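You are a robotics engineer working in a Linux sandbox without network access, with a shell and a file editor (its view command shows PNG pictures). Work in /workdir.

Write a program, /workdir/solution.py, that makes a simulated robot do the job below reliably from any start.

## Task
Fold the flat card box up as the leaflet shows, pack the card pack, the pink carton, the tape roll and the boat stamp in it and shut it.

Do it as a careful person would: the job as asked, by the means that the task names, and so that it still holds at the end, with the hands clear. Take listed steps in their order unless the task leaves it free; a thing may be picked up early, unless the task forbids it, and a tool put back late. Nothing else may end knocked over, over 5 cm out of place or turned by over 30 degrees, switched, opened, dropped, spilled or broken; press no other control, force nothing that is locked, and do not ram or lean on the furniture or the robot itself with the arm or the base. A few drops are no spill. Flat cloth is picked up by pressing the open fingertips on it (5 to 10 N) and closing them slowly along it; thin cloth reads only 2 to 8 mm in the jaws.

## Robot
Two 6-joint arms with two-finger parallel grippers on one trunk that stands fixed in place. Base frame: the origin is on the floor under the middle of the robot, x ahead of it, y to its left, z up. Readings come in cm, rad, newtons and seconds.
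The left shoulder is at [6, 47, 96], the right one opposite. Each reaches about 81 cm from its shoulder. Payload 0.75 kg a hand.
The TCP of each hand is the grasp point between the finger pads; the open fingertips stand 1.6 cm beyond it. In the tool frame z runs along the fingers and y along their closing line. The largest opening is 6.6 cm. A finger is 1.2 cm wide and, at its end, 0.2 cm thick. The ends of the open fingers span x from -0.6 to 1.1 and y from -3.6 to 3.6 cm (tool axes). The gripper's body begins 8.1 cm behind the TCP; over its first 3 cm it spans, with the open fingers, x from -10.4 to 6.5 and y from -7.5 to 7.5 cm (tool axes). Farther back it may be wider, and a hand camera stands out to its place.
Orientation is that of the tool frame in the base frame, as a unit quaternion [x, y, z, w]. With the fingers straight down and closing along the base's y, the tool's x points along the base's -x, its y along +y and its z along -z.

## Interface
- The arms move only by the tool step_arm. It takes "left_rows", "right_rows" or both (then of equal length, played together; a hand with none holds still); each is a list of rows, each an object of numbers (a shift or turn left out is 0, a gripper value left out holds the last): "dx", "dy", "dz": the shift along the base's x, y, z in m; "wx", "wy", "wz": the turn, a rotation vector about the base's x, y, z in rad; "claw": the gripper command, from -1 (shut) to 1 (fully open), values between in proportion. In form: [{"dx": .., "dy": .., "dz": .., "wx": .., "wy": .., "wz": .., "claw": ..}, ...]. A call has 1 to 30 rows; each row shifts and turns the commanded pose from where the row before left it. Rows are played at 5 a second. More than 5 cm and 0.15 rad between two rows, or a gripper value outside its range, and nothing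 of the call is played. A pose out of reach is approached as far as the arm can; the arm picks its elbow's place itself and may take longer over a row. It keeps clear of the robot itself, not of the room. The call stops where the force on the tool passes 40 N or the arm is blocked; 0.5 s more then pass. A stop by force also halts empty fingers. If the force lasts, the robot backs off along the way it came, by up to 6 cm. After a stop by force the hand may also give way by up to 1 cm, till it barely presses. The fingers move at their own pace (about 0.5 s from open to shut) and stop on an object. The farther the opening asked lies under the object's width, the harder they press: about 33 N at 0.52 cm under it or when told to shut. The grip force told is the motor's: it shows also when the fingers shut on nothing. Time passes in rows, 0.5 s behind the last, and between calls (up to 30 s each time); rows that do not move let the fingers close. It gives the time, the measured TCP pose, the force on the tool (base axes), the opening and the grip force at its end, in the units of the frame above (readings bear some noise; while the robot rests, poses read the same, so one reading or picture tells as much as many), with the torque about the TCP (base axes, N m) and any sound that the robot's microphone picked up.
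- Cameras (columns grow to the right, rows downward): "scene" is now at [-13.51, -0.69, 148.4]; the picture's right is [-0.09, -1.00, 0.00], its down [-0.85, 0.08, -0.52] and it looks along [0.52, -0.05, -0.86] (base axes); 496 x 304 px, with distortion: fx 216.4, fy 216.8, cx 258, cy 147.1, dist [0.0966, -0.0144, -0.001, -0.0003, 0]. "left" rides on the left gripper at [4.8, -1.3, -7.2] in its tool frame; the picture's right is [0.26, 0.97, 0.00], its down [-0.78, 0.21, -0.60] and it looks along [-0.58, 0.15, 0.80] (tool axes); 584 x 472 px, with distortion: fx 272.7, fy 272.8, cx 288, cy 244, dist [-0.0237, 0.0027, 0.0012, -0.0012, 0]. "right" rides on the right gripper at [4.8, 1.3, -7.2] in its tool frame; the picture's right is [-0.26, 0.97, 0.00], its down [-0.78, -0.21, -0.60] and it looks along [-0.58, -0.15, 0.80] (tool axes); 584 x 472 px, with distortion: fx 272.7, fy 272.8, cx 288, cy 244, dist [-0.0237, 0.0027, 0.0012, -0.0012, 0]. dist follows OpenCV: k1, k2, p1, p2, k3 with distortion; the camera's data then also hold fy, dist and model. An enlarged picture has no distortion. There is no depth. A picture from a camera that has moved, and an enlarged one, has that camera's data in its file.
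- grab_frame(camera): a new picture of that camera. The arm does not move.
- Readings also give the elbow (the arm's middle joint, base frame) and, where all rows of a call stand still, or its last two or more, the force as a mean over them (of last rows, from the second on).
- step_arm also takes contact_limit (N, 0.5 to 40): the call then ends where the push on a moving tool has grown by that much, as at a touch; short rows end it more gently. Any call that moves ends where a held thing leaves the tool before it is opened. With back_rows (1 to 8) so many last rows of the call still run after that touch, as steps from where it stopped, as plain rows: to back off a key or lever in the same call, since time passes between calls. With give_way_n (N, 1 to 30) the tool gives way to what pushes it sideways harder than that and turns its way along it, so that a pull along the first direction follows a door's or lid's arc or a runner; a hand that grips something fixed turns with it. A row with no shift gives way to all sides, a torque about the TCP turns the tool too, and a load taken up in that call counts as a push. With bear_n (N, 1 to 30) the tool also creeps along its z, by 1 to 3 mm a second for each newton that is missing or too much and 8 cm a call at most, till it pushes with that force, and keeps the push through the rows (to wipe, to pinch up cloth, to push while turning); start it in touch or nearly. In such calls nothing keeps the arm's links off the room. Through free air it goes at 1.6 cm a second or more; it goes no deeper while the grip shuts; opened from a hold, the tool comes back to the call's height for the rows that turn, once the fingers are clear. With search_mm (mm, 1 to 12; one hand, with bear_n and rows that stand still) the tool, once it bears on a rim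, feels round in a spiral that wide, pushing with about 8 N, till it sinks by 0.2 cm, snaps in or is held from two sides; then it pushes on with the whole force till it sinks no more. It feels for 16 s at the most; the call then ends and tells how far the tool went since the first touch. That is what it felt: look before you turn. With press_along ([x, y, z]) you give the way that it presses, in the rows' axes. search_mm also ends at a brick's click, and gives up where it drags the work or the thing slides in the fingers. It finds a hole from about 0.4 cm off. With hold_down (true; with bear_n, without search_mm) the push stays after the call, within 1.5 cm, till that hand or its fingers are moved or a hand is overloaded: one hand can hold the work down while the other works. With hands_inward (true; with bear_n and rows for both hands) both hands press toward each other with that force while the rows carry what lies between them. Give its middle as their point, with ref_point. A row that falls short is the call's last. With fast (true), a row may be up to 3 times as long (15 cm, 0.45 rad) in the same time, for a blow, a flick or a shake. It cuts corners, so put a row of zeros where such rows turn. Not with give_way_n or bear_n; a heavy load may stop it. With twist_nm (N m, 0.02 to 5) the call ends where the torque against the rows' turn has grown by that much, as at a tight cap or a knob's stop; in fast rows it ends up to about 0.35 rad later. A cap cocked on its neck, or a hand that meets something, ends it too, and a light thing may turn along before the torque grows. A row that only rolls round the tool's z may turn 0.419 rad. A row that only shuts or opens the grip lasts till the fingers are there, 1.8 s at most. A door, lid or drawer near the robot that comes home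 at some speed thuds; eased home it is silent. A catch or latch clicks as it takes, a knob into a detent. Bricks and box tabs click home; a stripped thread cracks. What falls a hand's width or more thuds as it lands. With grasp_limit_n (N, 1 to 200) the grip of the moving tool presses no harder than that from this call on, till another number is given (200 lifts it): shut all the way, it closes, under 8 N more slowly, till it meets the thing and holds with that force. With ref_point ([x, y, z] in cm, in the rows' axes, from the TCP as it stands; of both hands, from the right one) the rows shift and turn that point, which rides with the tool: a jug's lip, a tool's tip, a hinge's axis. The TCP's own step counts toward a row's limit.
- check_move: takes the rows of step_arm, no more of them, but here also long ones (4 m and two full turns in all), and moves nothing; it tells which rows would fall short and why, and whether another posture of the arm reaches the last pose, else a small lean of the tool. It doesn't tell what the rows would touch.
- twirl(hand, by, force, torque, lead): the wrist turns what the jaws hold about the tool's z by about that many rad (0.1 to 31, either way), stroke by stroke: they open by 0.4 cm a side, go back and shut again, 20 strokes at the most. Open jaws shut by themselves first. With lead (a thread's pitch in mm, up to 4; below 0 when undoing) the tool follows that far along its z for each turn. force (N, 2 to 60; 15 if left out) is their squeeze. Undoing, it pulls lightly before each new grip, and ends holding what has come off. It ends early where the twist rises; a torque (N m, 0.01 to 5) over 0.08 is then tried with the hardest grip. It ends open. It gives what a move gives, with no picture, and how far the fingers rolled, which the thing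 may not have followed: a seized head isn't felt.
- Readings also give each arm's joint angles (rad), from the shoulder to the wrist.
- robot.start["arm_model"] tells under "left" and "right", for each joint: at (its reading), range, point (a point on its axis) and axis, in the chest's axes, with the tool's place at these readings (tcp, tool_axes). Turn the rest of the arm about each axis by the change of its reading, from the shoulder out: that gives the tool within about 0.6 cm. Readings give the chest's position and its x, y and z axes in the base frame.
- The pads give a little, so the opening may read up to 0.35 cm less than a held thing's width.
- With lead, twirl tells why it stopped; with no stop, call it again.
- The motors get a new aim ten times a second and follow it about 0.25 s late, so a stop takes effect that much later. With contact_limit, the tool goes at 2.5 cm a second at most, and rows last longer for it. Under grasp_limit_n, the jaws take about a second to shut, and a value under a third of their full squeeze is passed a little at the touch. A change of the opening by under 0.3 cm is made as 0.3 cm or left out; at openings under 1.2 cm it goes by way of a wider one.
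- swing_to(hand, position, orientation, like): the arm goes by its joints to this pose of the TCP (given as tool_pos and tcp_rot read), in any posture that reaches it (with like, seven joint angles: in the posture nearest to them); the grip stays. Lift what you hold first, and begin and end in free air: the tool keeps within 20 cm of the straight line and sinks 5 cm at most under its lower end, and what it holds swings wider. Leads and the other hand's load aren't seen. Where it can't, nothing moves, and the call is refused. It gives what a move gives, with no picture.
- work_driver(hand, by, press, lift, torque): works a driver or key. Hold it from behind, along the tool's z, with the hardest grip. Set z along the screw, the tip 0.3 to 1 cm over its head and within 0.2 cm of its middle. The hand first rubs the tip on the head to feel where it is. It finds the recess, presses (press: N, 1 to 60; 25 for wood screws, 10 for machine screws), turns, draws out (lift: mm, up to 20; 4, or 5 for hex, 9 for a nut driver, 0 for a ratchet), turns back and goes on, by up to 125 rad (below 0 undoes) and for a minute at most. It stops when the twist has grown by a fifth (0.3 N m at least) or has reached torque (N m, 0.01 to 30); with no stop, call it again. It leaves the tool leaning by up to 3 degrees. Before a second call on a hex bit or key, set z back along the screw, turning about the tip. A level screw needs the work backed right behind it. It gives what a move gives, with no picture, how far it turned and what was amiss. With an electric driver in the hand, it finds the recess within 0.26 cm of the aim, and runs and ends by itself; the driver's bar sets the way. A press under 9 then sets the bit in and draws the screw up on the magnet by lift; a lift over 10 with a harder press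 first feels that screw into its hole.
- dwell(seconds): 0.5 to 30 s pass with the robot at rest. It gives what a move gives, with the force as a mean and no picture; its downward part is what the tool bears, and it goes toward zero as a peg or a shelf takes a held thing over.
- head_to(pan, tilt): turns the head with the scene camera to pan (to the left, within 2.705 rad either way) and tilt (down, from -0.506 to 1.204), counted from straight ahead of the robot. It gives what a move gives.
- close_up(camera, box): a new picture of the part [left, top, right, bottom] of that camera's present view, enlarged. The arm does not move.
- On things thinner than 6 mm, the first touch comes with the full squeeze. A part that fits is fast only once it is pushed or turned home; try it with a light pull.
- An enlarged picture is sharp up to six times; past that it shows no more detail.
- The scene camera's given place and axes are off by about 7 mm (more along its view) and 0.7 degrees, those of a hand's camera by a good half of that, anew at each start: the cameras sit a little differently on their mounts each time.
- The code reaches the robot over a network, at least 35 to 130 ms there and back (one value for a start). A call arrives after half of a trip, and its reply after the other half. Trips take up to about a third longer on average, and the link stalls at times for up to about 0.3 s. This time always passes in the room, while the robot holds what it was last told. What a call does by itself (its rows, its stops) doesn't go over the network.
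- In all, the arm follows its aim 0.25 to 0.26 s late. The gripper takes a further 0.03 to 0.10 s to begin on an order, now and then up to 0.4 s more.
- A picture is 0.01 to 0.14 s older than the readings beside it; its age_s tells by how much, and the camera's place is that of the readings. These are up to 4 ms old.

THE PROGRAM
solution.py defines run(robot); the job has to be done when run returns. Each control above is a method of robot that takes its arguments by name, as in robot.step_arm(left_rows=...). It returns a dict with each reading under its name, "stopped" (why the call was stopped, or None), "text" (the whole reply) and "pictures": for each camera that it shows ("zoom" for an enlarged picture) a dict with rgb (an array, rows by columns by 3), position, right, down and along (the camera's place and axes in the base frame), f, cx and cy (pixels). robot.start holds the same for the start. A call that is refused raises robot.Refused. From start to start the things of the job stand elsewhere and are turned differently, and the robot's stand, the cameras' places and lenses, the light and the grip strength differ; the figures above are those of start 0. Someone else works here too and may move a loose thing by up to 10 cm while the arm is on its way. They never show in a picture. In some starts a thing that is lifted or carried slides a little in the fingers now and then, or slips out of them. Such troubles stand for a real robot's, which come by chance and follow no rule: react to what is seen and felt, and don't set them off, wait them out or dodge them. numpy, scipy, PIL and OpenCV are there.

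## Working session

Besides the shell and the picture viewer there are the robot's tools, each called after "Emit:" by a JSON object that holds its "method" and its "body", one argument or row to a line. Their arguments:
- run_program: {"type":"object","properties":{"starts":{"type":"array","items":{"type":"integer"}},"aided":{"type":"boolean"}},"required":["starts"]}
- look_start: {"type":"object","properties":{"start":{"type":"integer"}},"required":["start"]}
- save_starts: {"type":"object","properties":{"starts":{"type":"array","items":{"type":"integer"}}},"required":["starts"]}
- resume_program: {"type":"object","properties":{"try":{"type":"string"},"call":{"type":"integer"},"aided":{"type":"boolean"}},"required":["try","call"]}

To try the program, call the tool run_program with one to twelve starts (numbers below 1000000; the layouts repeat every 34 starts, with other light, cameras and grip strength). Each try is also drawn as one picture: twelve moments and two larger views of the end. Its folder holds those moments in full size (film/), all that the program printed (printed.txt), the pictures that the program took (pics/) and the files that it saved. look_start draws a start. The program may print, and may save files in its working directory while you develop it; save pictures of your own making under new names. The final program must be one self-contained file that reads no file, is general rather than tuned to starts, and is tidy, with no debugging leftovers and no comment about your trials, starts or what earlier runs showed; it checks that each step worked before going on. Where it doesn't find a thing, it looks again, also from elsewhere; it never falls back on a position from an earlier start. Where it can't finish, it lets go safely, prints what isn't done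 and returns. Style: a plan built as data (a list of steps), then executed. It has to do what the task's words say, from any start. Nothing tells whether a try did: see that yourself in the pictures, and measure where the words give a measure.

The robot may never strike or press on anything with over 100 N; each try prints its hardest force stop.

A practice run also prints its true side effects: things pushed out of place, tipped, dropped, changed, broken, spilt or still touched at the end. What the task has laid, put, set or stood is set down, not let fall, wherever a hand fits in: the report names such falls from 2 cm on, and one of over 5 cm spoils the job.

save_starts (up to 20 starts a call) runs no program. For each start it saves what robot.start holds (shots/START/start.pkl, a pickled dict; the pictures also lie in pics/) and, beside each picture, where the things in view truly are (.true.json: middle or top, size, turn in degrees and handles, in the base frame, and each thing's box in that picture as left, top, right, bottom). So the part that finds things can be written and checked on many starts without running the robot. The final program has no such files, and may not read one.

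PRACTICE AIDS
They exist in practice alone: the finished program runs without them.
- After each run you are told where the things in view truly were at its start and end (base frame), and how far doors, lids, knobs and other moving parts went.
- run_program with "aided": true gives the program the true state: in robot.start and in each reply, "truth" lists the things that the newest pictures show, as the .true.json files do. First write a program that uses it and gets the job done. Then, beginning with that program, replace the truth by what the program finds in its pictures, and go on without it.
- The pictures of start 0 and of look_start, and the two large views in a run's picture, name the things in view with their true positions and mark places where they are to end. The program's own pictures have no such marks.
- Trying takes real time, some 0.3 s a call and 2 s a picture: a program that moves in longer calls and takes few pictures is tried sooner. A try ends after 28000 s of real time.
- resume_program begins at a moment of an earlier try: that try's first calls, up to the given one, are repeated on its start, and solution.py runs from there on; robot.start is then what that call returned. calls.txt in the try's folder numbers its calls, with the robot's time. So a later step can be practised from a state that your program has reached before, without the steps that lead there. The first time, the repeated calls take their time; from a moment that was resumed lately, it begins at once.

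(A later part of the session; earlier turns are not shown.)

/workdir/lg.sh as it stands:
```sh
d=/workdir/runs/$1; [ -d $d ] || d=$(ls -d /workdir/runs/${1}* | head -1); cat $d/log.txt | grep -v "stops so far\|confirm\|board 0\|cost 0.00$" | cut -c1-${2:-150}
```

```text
truly, at the end (base frame, cm): flat card box middle [34.1, 2.6, 74.1], turned -19.0 degrees; flat card box inside top [34.2, 2.7, 74.3], turned -19.0 degrees; flat card box wall top middle [32.1, -3.5, 78.5], turned to 84.8 degrees (shut 90.0, open 0.0); flat card box back wall middle [36.3, 8.9, 76.3], turned to 87.3 degrees (shut 90.0, open 0.0); striped hand towel middle [29.0, 66.1, 75.7], its own corners [[32.5, 55.5, 74.3], [21.1, 64.1, 74.1], [29.4, 71.5, 79.1], [36.8, 68.2, 74.1]], 36% lying open; flat card box front wall middle [32.0, -3.8, 76.3], turned to 89.3 degrees (shut 90.0, open 0.0); flat card box inner wall middle [32.2, -3.1, 76.4], turned to 94.2 degrees (shut 90.0, open 0.0); flat card box lid flap middle [32.3, -2.7, 76.1], turned to 84.1 degrees (shut 90.0, open 0.0); flat card box left lid wing middle [26.7, 5.7, 76.5], turned to 94.4 degrees (shut 90.0, open 0.0); card box leaflet middle [63.8, 44.0, 87.3], turned -47.0 degrees; flat card box left side middle [26.0, 5.4, 76.3], turned to 90.2 degrees (shut 90.0, open 0.0); flat card box left front ear middle [26.5, -1.5, 76.3], turned to 89.5 degrees (shut 90.0, open 0.0); flat card box lid middle [34.4, 3.2, 78.2], turned to 95.4 degrees (shut 90.0, open 0.0); flat card box right side middle [42.3, -0.3, 76.3], turned to 89.7 degrees (shut 90.0, open 0.0); flat card box right lid wing middle [41.9, 0.4, 76.6], turned to 95.3 degrees (shut 90.0, open 0.0); goods board middle [56.4, -8.5, 74.4], turned -61.0 degrees
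truly, parts that move: flat card box front wall turns from 90 (shut) to 0 (open) degrees: -0 at the start, -3.1 to 90.7 on the way, 89.3 at the end; flat card box left side turns from 90 (shut) to 0 (open) degrees: 0 at the start, -0.1 to 161.6 on the way, 90.2 at the end; flat card box wall top turns from 90 (shut) to 0 (open) degrees: -0 at the start, -1.4 to 98.5 on the way, 84.8 at the end; flat card box back wall turns from 90 (shut) to 0 (open) degrees: -0 at the start, -6.7 to 90.7 on the way, 87.3 at the end; flat card box right front ear turns from 90 (shut) to 0 (open) degrees: -0 at the start, -78.9 to 108.1 on the way, 89.5 at the end; flat card box left front ear turns from 90 (shut) to 0 (open) degrees: -0 at the start, -78.9 to 172 on the way, 89.5 at the end; flat card box inner wall turns from 90 (shut) to 0 (open) degrees: 0 at the start, -1.5 to 110.4 on the way, 94.2 at the end; flat card box right side turns from 90 (shut) to 0 (open) degrees: 0 at the start, 0 to 161.5 on the way, 89.7 at the end
Letting go: the left hand was stopped.
Letting go: dev drop.
The box is folded, packed and shut.

start 200: the program ran to its end; ended at 2434 s after 1276 calls; force stops 3, the hardest at 46 N; side effects: order board was pushed out of place; picture: runs/090_start200/film.png
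truly, at the start (base frame, cm): flat card box middle [27.9, 27.4, 74.1], turned -41.0 degrees; card pack middle [52.9, 6.5, 75.7], turned -70.0 degrees; flat card box inside top [28.0, 27.6, 74.3], turned -41.0 degrees; pink carton middle [55.3, -2.2, 75.7], turned -81.0 degrees; tape roll middle [43.6, 4.4, 75.7], turned 106.0 degrees; boat stamp middle [45.9, -3.8, 75.7], turned -64.0 degrees; flat card box back wall middle [33.7, 34.1, 74.1], turned to -0.0 degrees (shut 90.0, open 0.0); flat card box lid middle [39.1, 40.3, 74.1], turned to -0.0 degrees (shut 90.0, open 0.0); flat card box left back ear middle [25.5, 41.1, 74.1], turned to 0.0 degrees (shut 90.0, open 0.0); flat card box right back ear middle [41.7, 26.9, 74.1], turned to 0.0 degrees (shut 90.0, open 0.0); flat card box left lid wing middle [31.9, 47.0, 74.1], turned to 0.0 degrees (shut 90.0, open 0.0); goods board middle [49.0, 1.7, 74.4], turned -74.0 degrees; flat card box right lid wing middle [46.7, 34.1, 74.1], turned to 0.0 degrees (shut 90.0, open 0.0); flat card box left side middle [19.7, 34.6, 74.1], turned to 0.0 degrees (shut 90.0, open 0.0); flat card box right side middle [36.0, 20.3, 74.1], turned to 0.0 degrees (shut 90.0, open 0.0); flat card box lid flap middle [44.3, 46.2, 74.1], turned to 0.0 degrees (shut 90.0, open 0.0)
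truly, at the end (base frame, cm): flat card box middle [37.6, 5.9, 74.1], turned -11.0 degrees; card pack middle [35.9, 5.8, 75.1], turned -20.0 degrees; flat card box inside top [37.6, 6.1, 74.3], turned -11.0 degrees; pink carton middle [43.8, 7.3, 75.1], turned -28.0 degrees; tape roll middle [41.4, 3.2, 75.1], turned 66.0 degrees; boat stamp middle [44.1, -20.9, 75.7], turned -62.0 degrees; flat card box lid flap middle [42.0, 28.2, 80.8], turned to 60.2 degrees (shut 90.0, open 0.0); flat card box left lid wing middle [32.9, 23.6, 78.6], turned to 94.0 degrees (shut 90.0, open 0.0); flat card box lid middle [40.8, 22.3, 77.0], turned to 10.4 degrees (shut 90.0, open 0.0); flat card box right lid wing middle [48.7, 20.4, 78.6], turned to 94.5 degrees (shut 90.0, open 0.0); flat card box left back ear middle [32.7, 13.3, 76.3], turned to 91.2 degrees (shut 90.0, open 0.0); flat card box back wall middle [39.3, 14.6, 74.5], turned to 9.8 degrees (shut 90.0, open 0.0); goods board middle [47.0, -15.3, 74.4], turned -72.0 degrees; flat card box left side middle [29.1, 7.6, 76.3], turned to 89.3 degrees (shut 90.0, open 0.0); flat card box right back ear middle [44.9, 10.9, 76.3], turned to 89.2 degrees (shut 90.0, open 0.0); card box leaflet middle [58.3, 58.3, 87.3], turned -40.0 degrees
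truly, parts that move: flat card box back wall turns from 90 (shut) to 0 (open) degrees: -0 at the start, -0.1 to 59.1 on the way, 9.8 at the end; flat card box lid turns from 90 (shut) to 0 (open) degrees: -0 at the start, -9.9 to 25.9 on the way, 10.4 at the end; flat card box left back ear turns from 90 (shut) to 0 (open) degrees: 0 at the start, -76.3 to 172 on the way, 91.2 at the end; flat card box right back ear turns from 90 (shut) to 0 (open) degrees: 0 at the start, -78.9 to 172 on the way, 89.2 at the end; flat card box left lid wing turns from 90 (shut) to 0 (open) degrees: 0 at the start, -0.3 to 172 on the way, 94 at the end; flat card box right lid wing turns from 90 (shut) to 0 (open) degrees: 0 at the start, -0.1 to 172 on the way, 94.5 at the end; flat card box left side turns from 90 (shut) to 0 (open) degrees: 0 at the start, -0.1 to 159.4 on the way, 89.3 at the end; flat card box right side turns from 90 (shut) to 0 (open) degrees: 0 at the start, 0 to 161.1 on the way, 89.7 at the end
Letting go: the boat stamp isn't in the jaws.
Letting go: the boat stamp isn't in the jaws.
Letting go: the left hand was stopped.
Letting go: there is no room for the hands.
Letting go: there is no room for the hands.
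Letting go: there is no room for the hands.
Letting go: every try to pack the boat stamp has failed.
Letting go: the box isn't shut.
Letting go: the box isn't shut.
Letting go: the box isn't shut.
Letting go: the box isn't shut.
Letting go: the box isn't shut.
Letting go: the box isn't shut.
Letting go: every try to push the box off the board's place has failed.
Not done: pack the boat stamp; set the goods clear of the lid; shut the lid; press the lid home; push the box off the board's place; put the board back
```

```bash
cd /workdir; ./lg.sh 090_start200 170 | sed -n '/draw the board with the goods ne/,$p' | head -90
```

```text
STEP draw the board with the goods nearer 961
   good 965 card pack 0.97 [61.9 -6.5 74.9] 291 err [-0.3  0.1  0. ] 2
   good 967 pink carton 0.92 [ 64.4 -15.3  74.9] 279 err [-0.2  0.   0. ] 1
   good 969 tape roll 0.87 [52.6 -8.6 74.9] 0 err [-0.3  0.   0. ] -15
   good 971 boat stamp 0.96 [ 54.8 -16.8  74.9] 297 err [-0.3 -0.   0. ] 2
   drag [-8. -2.  0.] -0.0 [0.17 0.   0.  ] ((0, 0, 2, 3, 0), None)
  look 987 0.70 [37.9  5.2] -15 err [-0.4  0. ] 0 
STEP pack the card pack 987
   good 989 card pack 0.98 [52.8 -8.5 74.9] 291 err [-0.3  0.   0. ] 0
   options [(0.85, 'right', (90, 20, -1, -1))] 3.166949080971065
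   drag [-2.45 -2.01  0.  ] 0.0 [0.03 0.   0.  ] ((0, 0, 3.2, 3, 0), None)
   good 1004 card pack 0.98 [ 50.1 -10.8  74.9] 291 err [-0.3  0.   0. ] -1
   options [(0.63, 'right', (90, -10, 1, 0))] -0.3856469754370906
   good 1008 card pack 0.94 [ 49.9 -10.7  74.9] 291 err [-0.5  0.1  0. ] -1
   good 1008 card pack 0.20 [49.5 -9.3 74.9] 303 err [-0.9  1.5  0. ] 11
  look 1033 0.69 [37.8  5.1] -14 err [-0.4 -0. ] -0 
   good 1035 card pack 0.98 [34.7  5.1 74.3] 345 err [-0.4  0.  -0. ] -1
STEP pack the pink carton 1035
   good 1037 pink carton 0.94 [ 53.2 -19.   74.9] 282 err [-0.3  0.   0. ] 1
   options [(0.57, 'right', (0, 30, -1, 0))] -2.5397097901432346
   good 1041 pink carton 0.93 [ 53.1 -19.   74.9] 282 err [-0.4  0.   0. ] 1
   good 1041 pink carton 0.85 [ 53.1 -19.1  74.9] 282 err [-0.4 -0.1  0. ] 1
  look 1067 0.68 [37.8  5. ] -14 err [-0.4 -0.1] -0 
   good 1069 pink carton 0.72 [42.4  8.2 74.3] 345 err [-0.5  0.1 -0. ] -1
   good 1070 pink carton 0.72 [42.4  8.2 74.3] 345 err [-0.5  0.1 -0. ] -1
   good 1073 pink carton 0.77 [42.4  8.2 74.3] 345 err [-0.5  0.1 -0. ] -1
   good 1077 pink carton 0.77 [42.4  8.2 74.3] 345 err [-0.5  0.1 -0. ] -1
STEP pack the tape roll 1078
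   good 1080 tape roll 0.88 [ 41.2 -12.9  74.9] 0 err [-0.3 -0.1  0. ] -18
   options [(0.66, 'left', (30, -38, 1, 0)), (0.2, 'right', (0, 20, 1, 0))] -8.456135054152021
   good 1084 tape roll 0.90 [ 41.1 -12.8  74.9] 0 err [-0.4  0.   0. ] -18
   good 1084 tape roll 0.44 [ 41.1 -12.8  74.9] 0 err [-0.4  0.   0. ] -18
  look 1108 0.67 [37.9  4.9] -14 err [-0.5 -0.1] 0 
   good 1110 tape roll 0.86 [41.4  1.9 74.3] 0 err [-0.4  0.  -0. ] -4
STEP pack the boat stamp 1110
   good 1112 boat stamp 0.64 [44.7 -7.  74. ] 198 err [ 0.6 13.9 -0.9] -10
   good 1113 boat stamp 0.67 [49.6 13.7 74. ] 171 err [ 5.5 34.6 -0.9] -37
   good 1115 boat stamp 0.67 [49.6 13.7 74. ] 171 err [ 5.5 34.6 -0.9] -37
   good 1119 boat stamp 0.72 [43.7 -1.8 74.3] 99 err [-0.4 19.1 -0.6] -19
   options [(0.98, 'left', (0, -30, 1, 0)), (0.72, 'right', (0, -20, 1, 0))] 1.4026440356530046
   good 1125 boat stamp 0.66 [43.5 -1.5 74.3] 99 err [-0.6 19.4 -0.6] -19
   good 1125 boat stamp 0.26 [43.8 -0.3 74.3] 87 err [-0.3 20.6 -0.6] -31
  TROUBLE the boat stamp isn't in the jaws
   STOP 1132 stopped in row 1 (right hand): the force on the tool passed its limit at 45 N (the reading
  look 1141 0.60 [36.5  4.9] -1 err [-0.4  0. ] -0 
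STEP pack the boat stamp 1141
   carry left 0.00 3 3
  look 1157 0.60 [37.9  5.3] -16 err [-0.4 -0. ] 0 
   good 1160 boat stamp 0.64 [31.7  3.3 74.3] 147 err [-12.4  24.2  -0.6] 29
   good 1161 boat stamp 0.66 [50.  13.6 74. ] 171 err [ 5.9 34.5 -0.9] -37
   good 1163 boat stamp 0.66 [50.  13.6 74. ] 171 err [ 5.9 34.5 -0.9] -37
   good 1167 boat stamp 0.70 [32.3 13.6 74. ] 351 err [-11.8  34.5  -0.9] -37
   options [(0.46, 'left', (0, 0, 1, 0)), (0.86, 'right', (0, 30, -1, 0))] -15.022809906916905
   good 1173 boat stamp 0.57 [33.5 14.1 74. ] 345 err [-10.6  35.   -0.9] -43
   good 1173 boat stamp 0.38 [30.9 13.9 74. ] 363 err [-13.2  34.8  -0.9] -25
  TROUBLE the boat stamp isn't in the jaws
  look 1186 0.53 [37.   5.5] -13 err [-0.5 -0.1] 0 bw:22(9)
STEP pack the boat stamp 1186
   good 1188 boat stamp 0.65 [31.   3.2 74.3] 147 err [-13.1  24.1  -0.6] 29
   good 1189 boat stamp 0.65 [31.   3.2 74.3] 147 err [-13.1  24.1  -0.6] 29
   good 1191 boat stamp 0.65 [ 54.6 -20.9  74.9] 15 err [10.5  0.   0. ] -13
   good 1195 boat stamp 0.71 [43.  -0.9 74.3] 93 err [-1.1 20.  -0.6] -25
   options [(0.7, 'left', (0, -20, 1, 0)), (0.74, 'right', (0, -20, 1, 0))] 1.6203429393844075
   good 1201 boat stamp 0.64 [43.2 -0.3 74.3] 99 err [-0.9 20.6 -0.6] -19
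   good 1201 boat stamp 0.13 [42.8 -0.2 74.3] 81 err [-1.3 20.7 -0.6] -37
   STOP 1206 stopped in row 2 (left hand): the force on the tool passed its limit at 46 N (the readings
  TROUBLE the left hand was stopped
  look 1216 0.53 [37.1  5.9] -11 err [-0.5 -0. ] -0 bw:22(10)
STEP pack the boat stamp 1216
   good 1218 boat stamp 0.66 [44.7 -7.  74. ] 198 err [ 0.6 13.9 -0.9] -10
   good 1219 boat stamp 0.66 [44.7 -7.  74. ] 198 err [ 0.6 13.9 -0.9] -10
   good 1221 boat stamp 0.66 [44.7 -7.  74. ] 198 err [ 0.6 13.9 -0.9] -10
   good 1225 boat stamp 0.74 [43.3 -0.5 74.3] 99 err [-0.8 20.4 -0.6] -19
   options [(0.76, 'left', (0, -20, 1, 0)), (0.74, 'right', (0, -30, 1, 0))] 2.0905569569689035
  TROUBLE there is no room for the hands
  look 1230 0.53 [37.1  5.9] -11 err [-0.5 -0. ] 0 bw:22(10)
STEP pack the boat stamp 1230
   good 1232 boat stamp 0.66 [44.8 -6.9 74. ] 201 err [ 0.7 14.  -0.9] -7
   good 1233 boat stamp 0.66 [40.7 11.5 74.3] 48 err [-3.4 32.4 -0.6] 20
   good 1235 boat stamp 0.66 [40.7 11.5 74.3] 48 err [-3.4 32.4 -0.6] 20
   good 1239 boat stamp 0.71 [43.3 -0.5 74.3] 99 err [-0.8 20.4 -0.6] -19
   options [(0.76, 'left', (0, -20, 1, 0)), (0.73, 'right', (0, -30, 1, 0))] 2.121987047413697
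  TROUBLE there is no room for the hands
  look 1244 0.53 [37.1  5.9] -11 err [-0.5 -0. ] -0 bw:22(10)
STEP pack the boat stamp 1244
   good 1246 boat stamp 0.64 [31.2  3.3 74.3] 159 err [-12.9  24.2  -0.6] 41
   good 1247 boat stamp 0.65 [40.8 11.5 74.3] 48 err [-3.3 32.4 -0.6] 20
   good 1249 boat stamp 0.65 [40.8 11.5 74.3] 48 err [-3.3 32.4 -0.6] 20
   good 1253 boat stamp 0.73 [43.2 -0.5 74.3] 99 err [-0.9 20.4 -0.6] -19
   options [(0.76, 'left', (0, -20, 1, 0)), (0.74, 'right', (0, -30, 1, 0))] 2.0944516468457977
```

View /workdir/runs/090_start200/film.png

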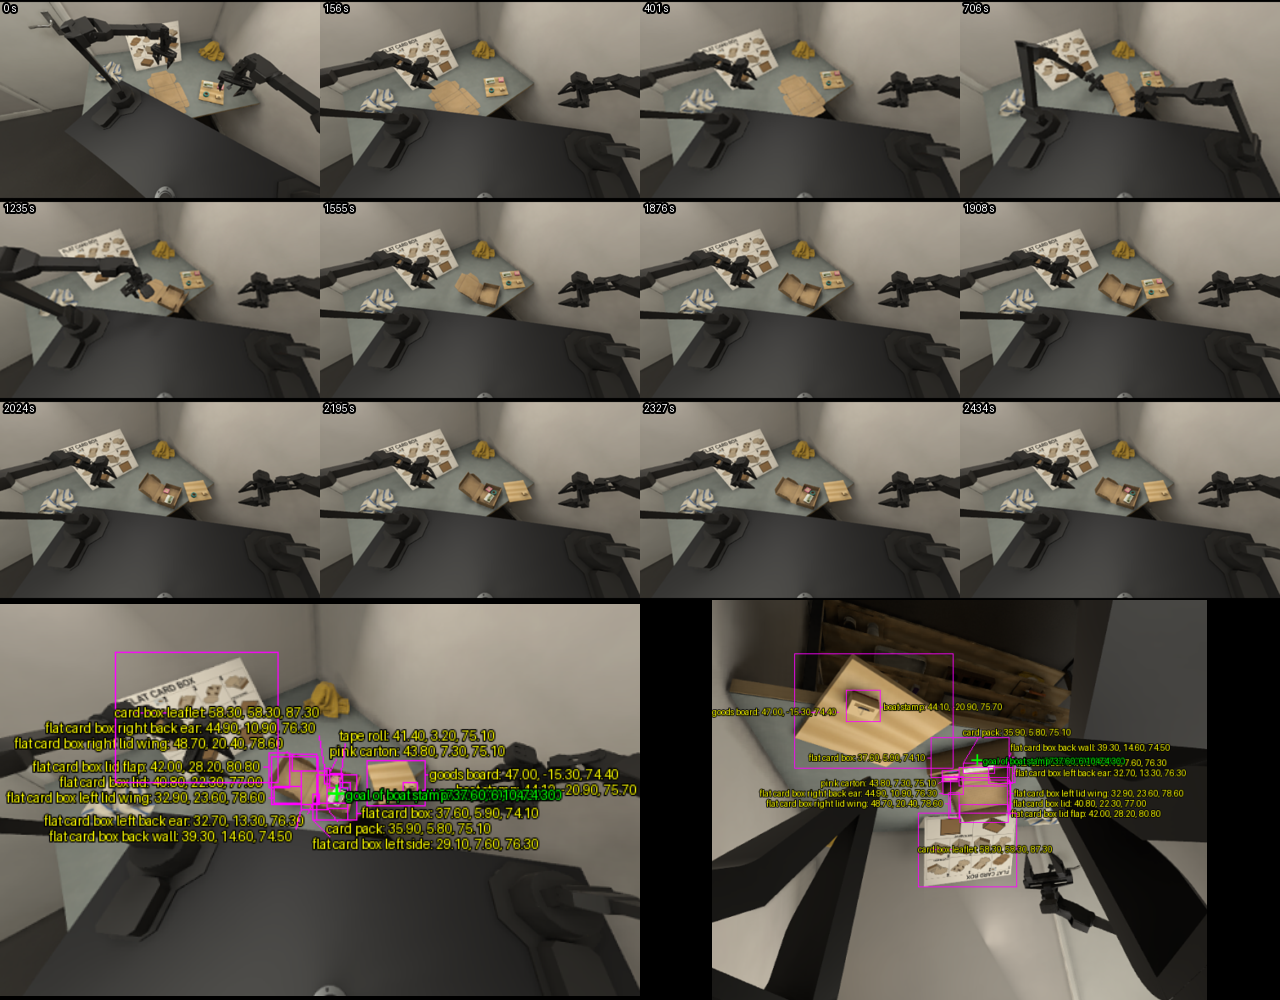

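```bash
cd /workdir; cat dev/spot.py; wc -l dev/*.py
```

```text
# ---------------------------------------------------------------- finding the goods by their prints

def oval(u, v, a, b):
    return [(u + a * np.cos(t), v + b * np.sin(t)) for t in np.arange(0, 2 * np.pi, 0.2)]


def patch(u, v):
    return oblong(u - 0.2, u + 0.2, v - 0.16, v + 0.16)


# the faces of the goods, as outlines in cm with their colours in parts of the table's grey
WOOD, RUBBER, PINK = (1.75, 1.4, 1.0), (1.35, 0.6, 0.48), (1.9, 1.2, 1.4)
PRINTS = {
    ("tape roll", "top"): [(oval(0, 0, 2, 2), (0.5, 1.2, 1.2)), (oval(0, 0, 1.3, 1.3), (0.8, 0.62, 0.42))],
    ("pink carton", "top"): [(oblong(-2, 2, -2, 2), PINK), (oval(0, 0.15, 1.27, 1.27), (1.9, 1.55, 1.35))]
                            + [(patch(u, v), (0.7, 0.5, 0.5)) for u, v in ((-0.37, 1.3), (-1.02, -0.78), (1.02, -0.78))],
    ("pink carton", "bottom"): [(oblong(-2, 2, -2, 2), PINK)],
    ("card pack", "top"): [(oblong(-3.5, 3.5, -2.5, 2.5), (2.0, 1.95, 1.9)), (oblong(-3.15, 3.15, 0.6, 2.15), (1.75, 1.75, 1.75)),
                           (oblong(-3.15, 3.15, -0.3, 0.6), (1.37, 1.34, 1.16)), (oblong(-3.15, 3.15, -2.15, -0.3), (1.07, 1.06, 0.7)),
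                           (oval(0.75, -1.4, 2.2, 0.42), (1.35, 1.44, 1.5)), (oblong(-3.0, -1.3, -1.7, -0.4), (0.6, 0.6, 0.45))],
    ("boat stamp", "top"): [(oblong(-1.8, 1.8, -1.4, 1.4), (1.8, 1.5, 1.15)), (oblong(-1.25, 1.25, -1.1, -0.45), (1.35, 1.09, 0.8)),
                            (oblong(-0.7, 0.7, -0.72, -0.33), (0.55, 0.5, 0.45)), (oblong(-0.04, 0.04, -0.33, 0.95), (1.0, 0.85, 0.7))],
    ("boat stamp", "bottom"): [(oblong(-1.7, 1.7, -1.3, 1.3), RUBBER)],
    ("boat stamp", "side"): [(oblong(-1.8, 1.8, -0.6, 0.85), (1.8, 1.5, 1.15)), (oblong(-1.7, 1.7, -0.95, -0.6), RUBBER)],
}


def tint(colours, face):
    """Colours on a scale on which more light only adds a constant, and wood is neutral; on a face without a picture, hue counts most."""
    scaled = np.log((colours + 0.2) / np.add(WOOD, 0.2))
    return np.float32(scaled - (0 if face == "top" else 0.8) * scaled.mean(2, keepdims=True))


def painted(good, yaw, step):
    """A thing's upper face as a picture from above, its mean brightness taken off, and the weight of each pixel."""
    fine, half = 0.04, int(np.hypot(*good.size[:2]) / 2 / step) + 2
    size = int(round((2 * half + 1) * step / fine))
    image = np.zeros((size, size, 4), np.float32)
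    for outline, colour in PRINTS[good.name, good.face]:
        corners = np.array(outline) @ about(UP, yaw)[:2, :2].T
        cv2.fillPoly(image, [np.int32(np.round((corners[:, ::-1] / fine + (size - 1) / 2) * 16))], (*colour, 1), shift=4)
    image = cv2.resize(cv2.GaussianBlur(image, (0, 0), 0.1 / fine), (2 * half + 1,) * 2, interpolation=cv2.INTER_AREA)
    face, weight = tint(image[..., :3] / np.maximum(image[..., 3:], 0.01), good.face), np.clip(image[..., 3] * 4 - 3, 0, 1)
    weight /= weight.sum()
    return face - (face.mean(2) * weight).sum(), weight


def match_print(view, good, half, step, yaws, barred=lambda cells: False):
    """How well (up to 1) a thing's print shows in the level square about it, and the thing as it lies there."""
    top = good.foot + UP * good.size[2]
    cells = grid(top, half + 4.5, step, top[2])
    footprint = step * view.f / np.linalg.norm(top - view.position)
    image = tint(pick(cv2.GaussianBlur(view.rgb, (0, 0), 0.4 * footprint), view.project(cells)) / view.table, good.face)
    planes = np.dstack([image.mean(2), (image ** 2).sum(2), ~open_to(view, cells)]).astype(np.float32)
    outside, best = (np.abs(cells - top).max(2) > half) | barred(cells), (-np.inf,)
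    for yaw in yaws:
        face, weight = painted(good, yaw, step)
        mean, square, hidden = cv2.split(cv2.filter2D(planes, -1, weight))
        shared = sum(cv2.filter2D(image[..., c], -1, face[..., c] * weight) for c in range(3))
        scores = 2 * shared / (square - 3 * mean ** 2 + ((face ** 2).sum(2) * weight).sum()) - hidden / 2 - 9 * outside
        cell = np.unravel_index(scores.argmax(), scores.shape)
        best = max(best, (scores[cell], good.moved(cells[cell] - top + good.foot, yaw)), key=lambda found: found[0])
    return best


def sighted(view, good, half=1.5):
    """A thing's exact place near where it is thought to be, and how well it shows there."""
    return match_print(view, good, half, 0.08, [good.yaw] if "roll" in good.name else good.yaw + np.arange(-12, 13, 3))


def search_good(bot, view, name, face, around):
    """Look for a thing over a wide square; it lies on the board, in the box or on the table."""
    board, box = bot.board, bot.box

    def barred(cells):
        lid = {name: box.place(name) for name in PANELS if "lid" in name or name == "back wall"}
        on_lid = np.isfinite(crossings(lid, view.position, cells.reshape(-1, 3))).any(0).reshape(cells.shape[:2])
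        return on_lid & (beyond_walls(box, cells) > 0) | (cells @ bot.inward < bot.edge - 1)
    _, good = match_print(view, Good(name, np.r_[around[:2], TABLE + BOARD], 0, face), 20, 0.2, range(0, 1 if "roll" in name else 360, 12), barred)
    if np.any(np.abs((good.foot - board.foot) @ about(UP, board.yaw))[:2] > np.array(board.size[:2]) / 2):
        ray = good.foot + UP * good.size[2] - view.position
        good.foot -= ray / ray[2] * (BOARD - CARD * (beyond_walls(box, good.foot) < 0))
    return sighted(view, good, 0.8)


def search_board(view, around, half, yaws):
    """The board is told by its warm colour and, since strong light washes that out, by its brightness."""
    cells = grid(around, half + 15, 0.25, TABLE + BOARD * 0.6)
    rgb, warm = (pick(image, view.project(cells)) for image in (view.rgb, view.warm))
    bright = np.clip(1.5 * (rgb.sum(2) / view.table.sum() - 1), 0, 0.6)
    evidence = np.clip(3 * (warm + bright) - 1.5, -1, 1) * open_to(view, cells)
    length, width, _ = GOODS_BOARD
    corners = np.c_[oblong(-length / 2, length / 2, -width / 2, width / 2), np.zeros(4)]
    score, middle, yaw = best_place(evidence, cells, lambda yaw: [corners @ about(UP, yaw).T], yaws, half)
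    return score, Good("board", np.r_[middle[:2], TABLE], yaw)
   102 dev/box.py
     1 dev/cal.py
   111 dev/calib.py
   273 dev/core.py
    18 dev/d.py
    68 dev/dbg.py
    18 dev/e.py
   307 dev/fold.py
     6 dev/head.py
     1 dev/l.py
   170 dev/looks.py
   178 dev/main.py
   144 dev/moves.py
    97 dev/pack.py
   182 dev/plan.py
     2 dev/r.py
    48 dev/room.py
   276 dev/sight.py
    97 dev/spot.py
   552 dev/steps.py
     7 dev/v.py
     1 dev/w.py
    78 dev/x.py
    56 dev/y.py
  2793 total
```

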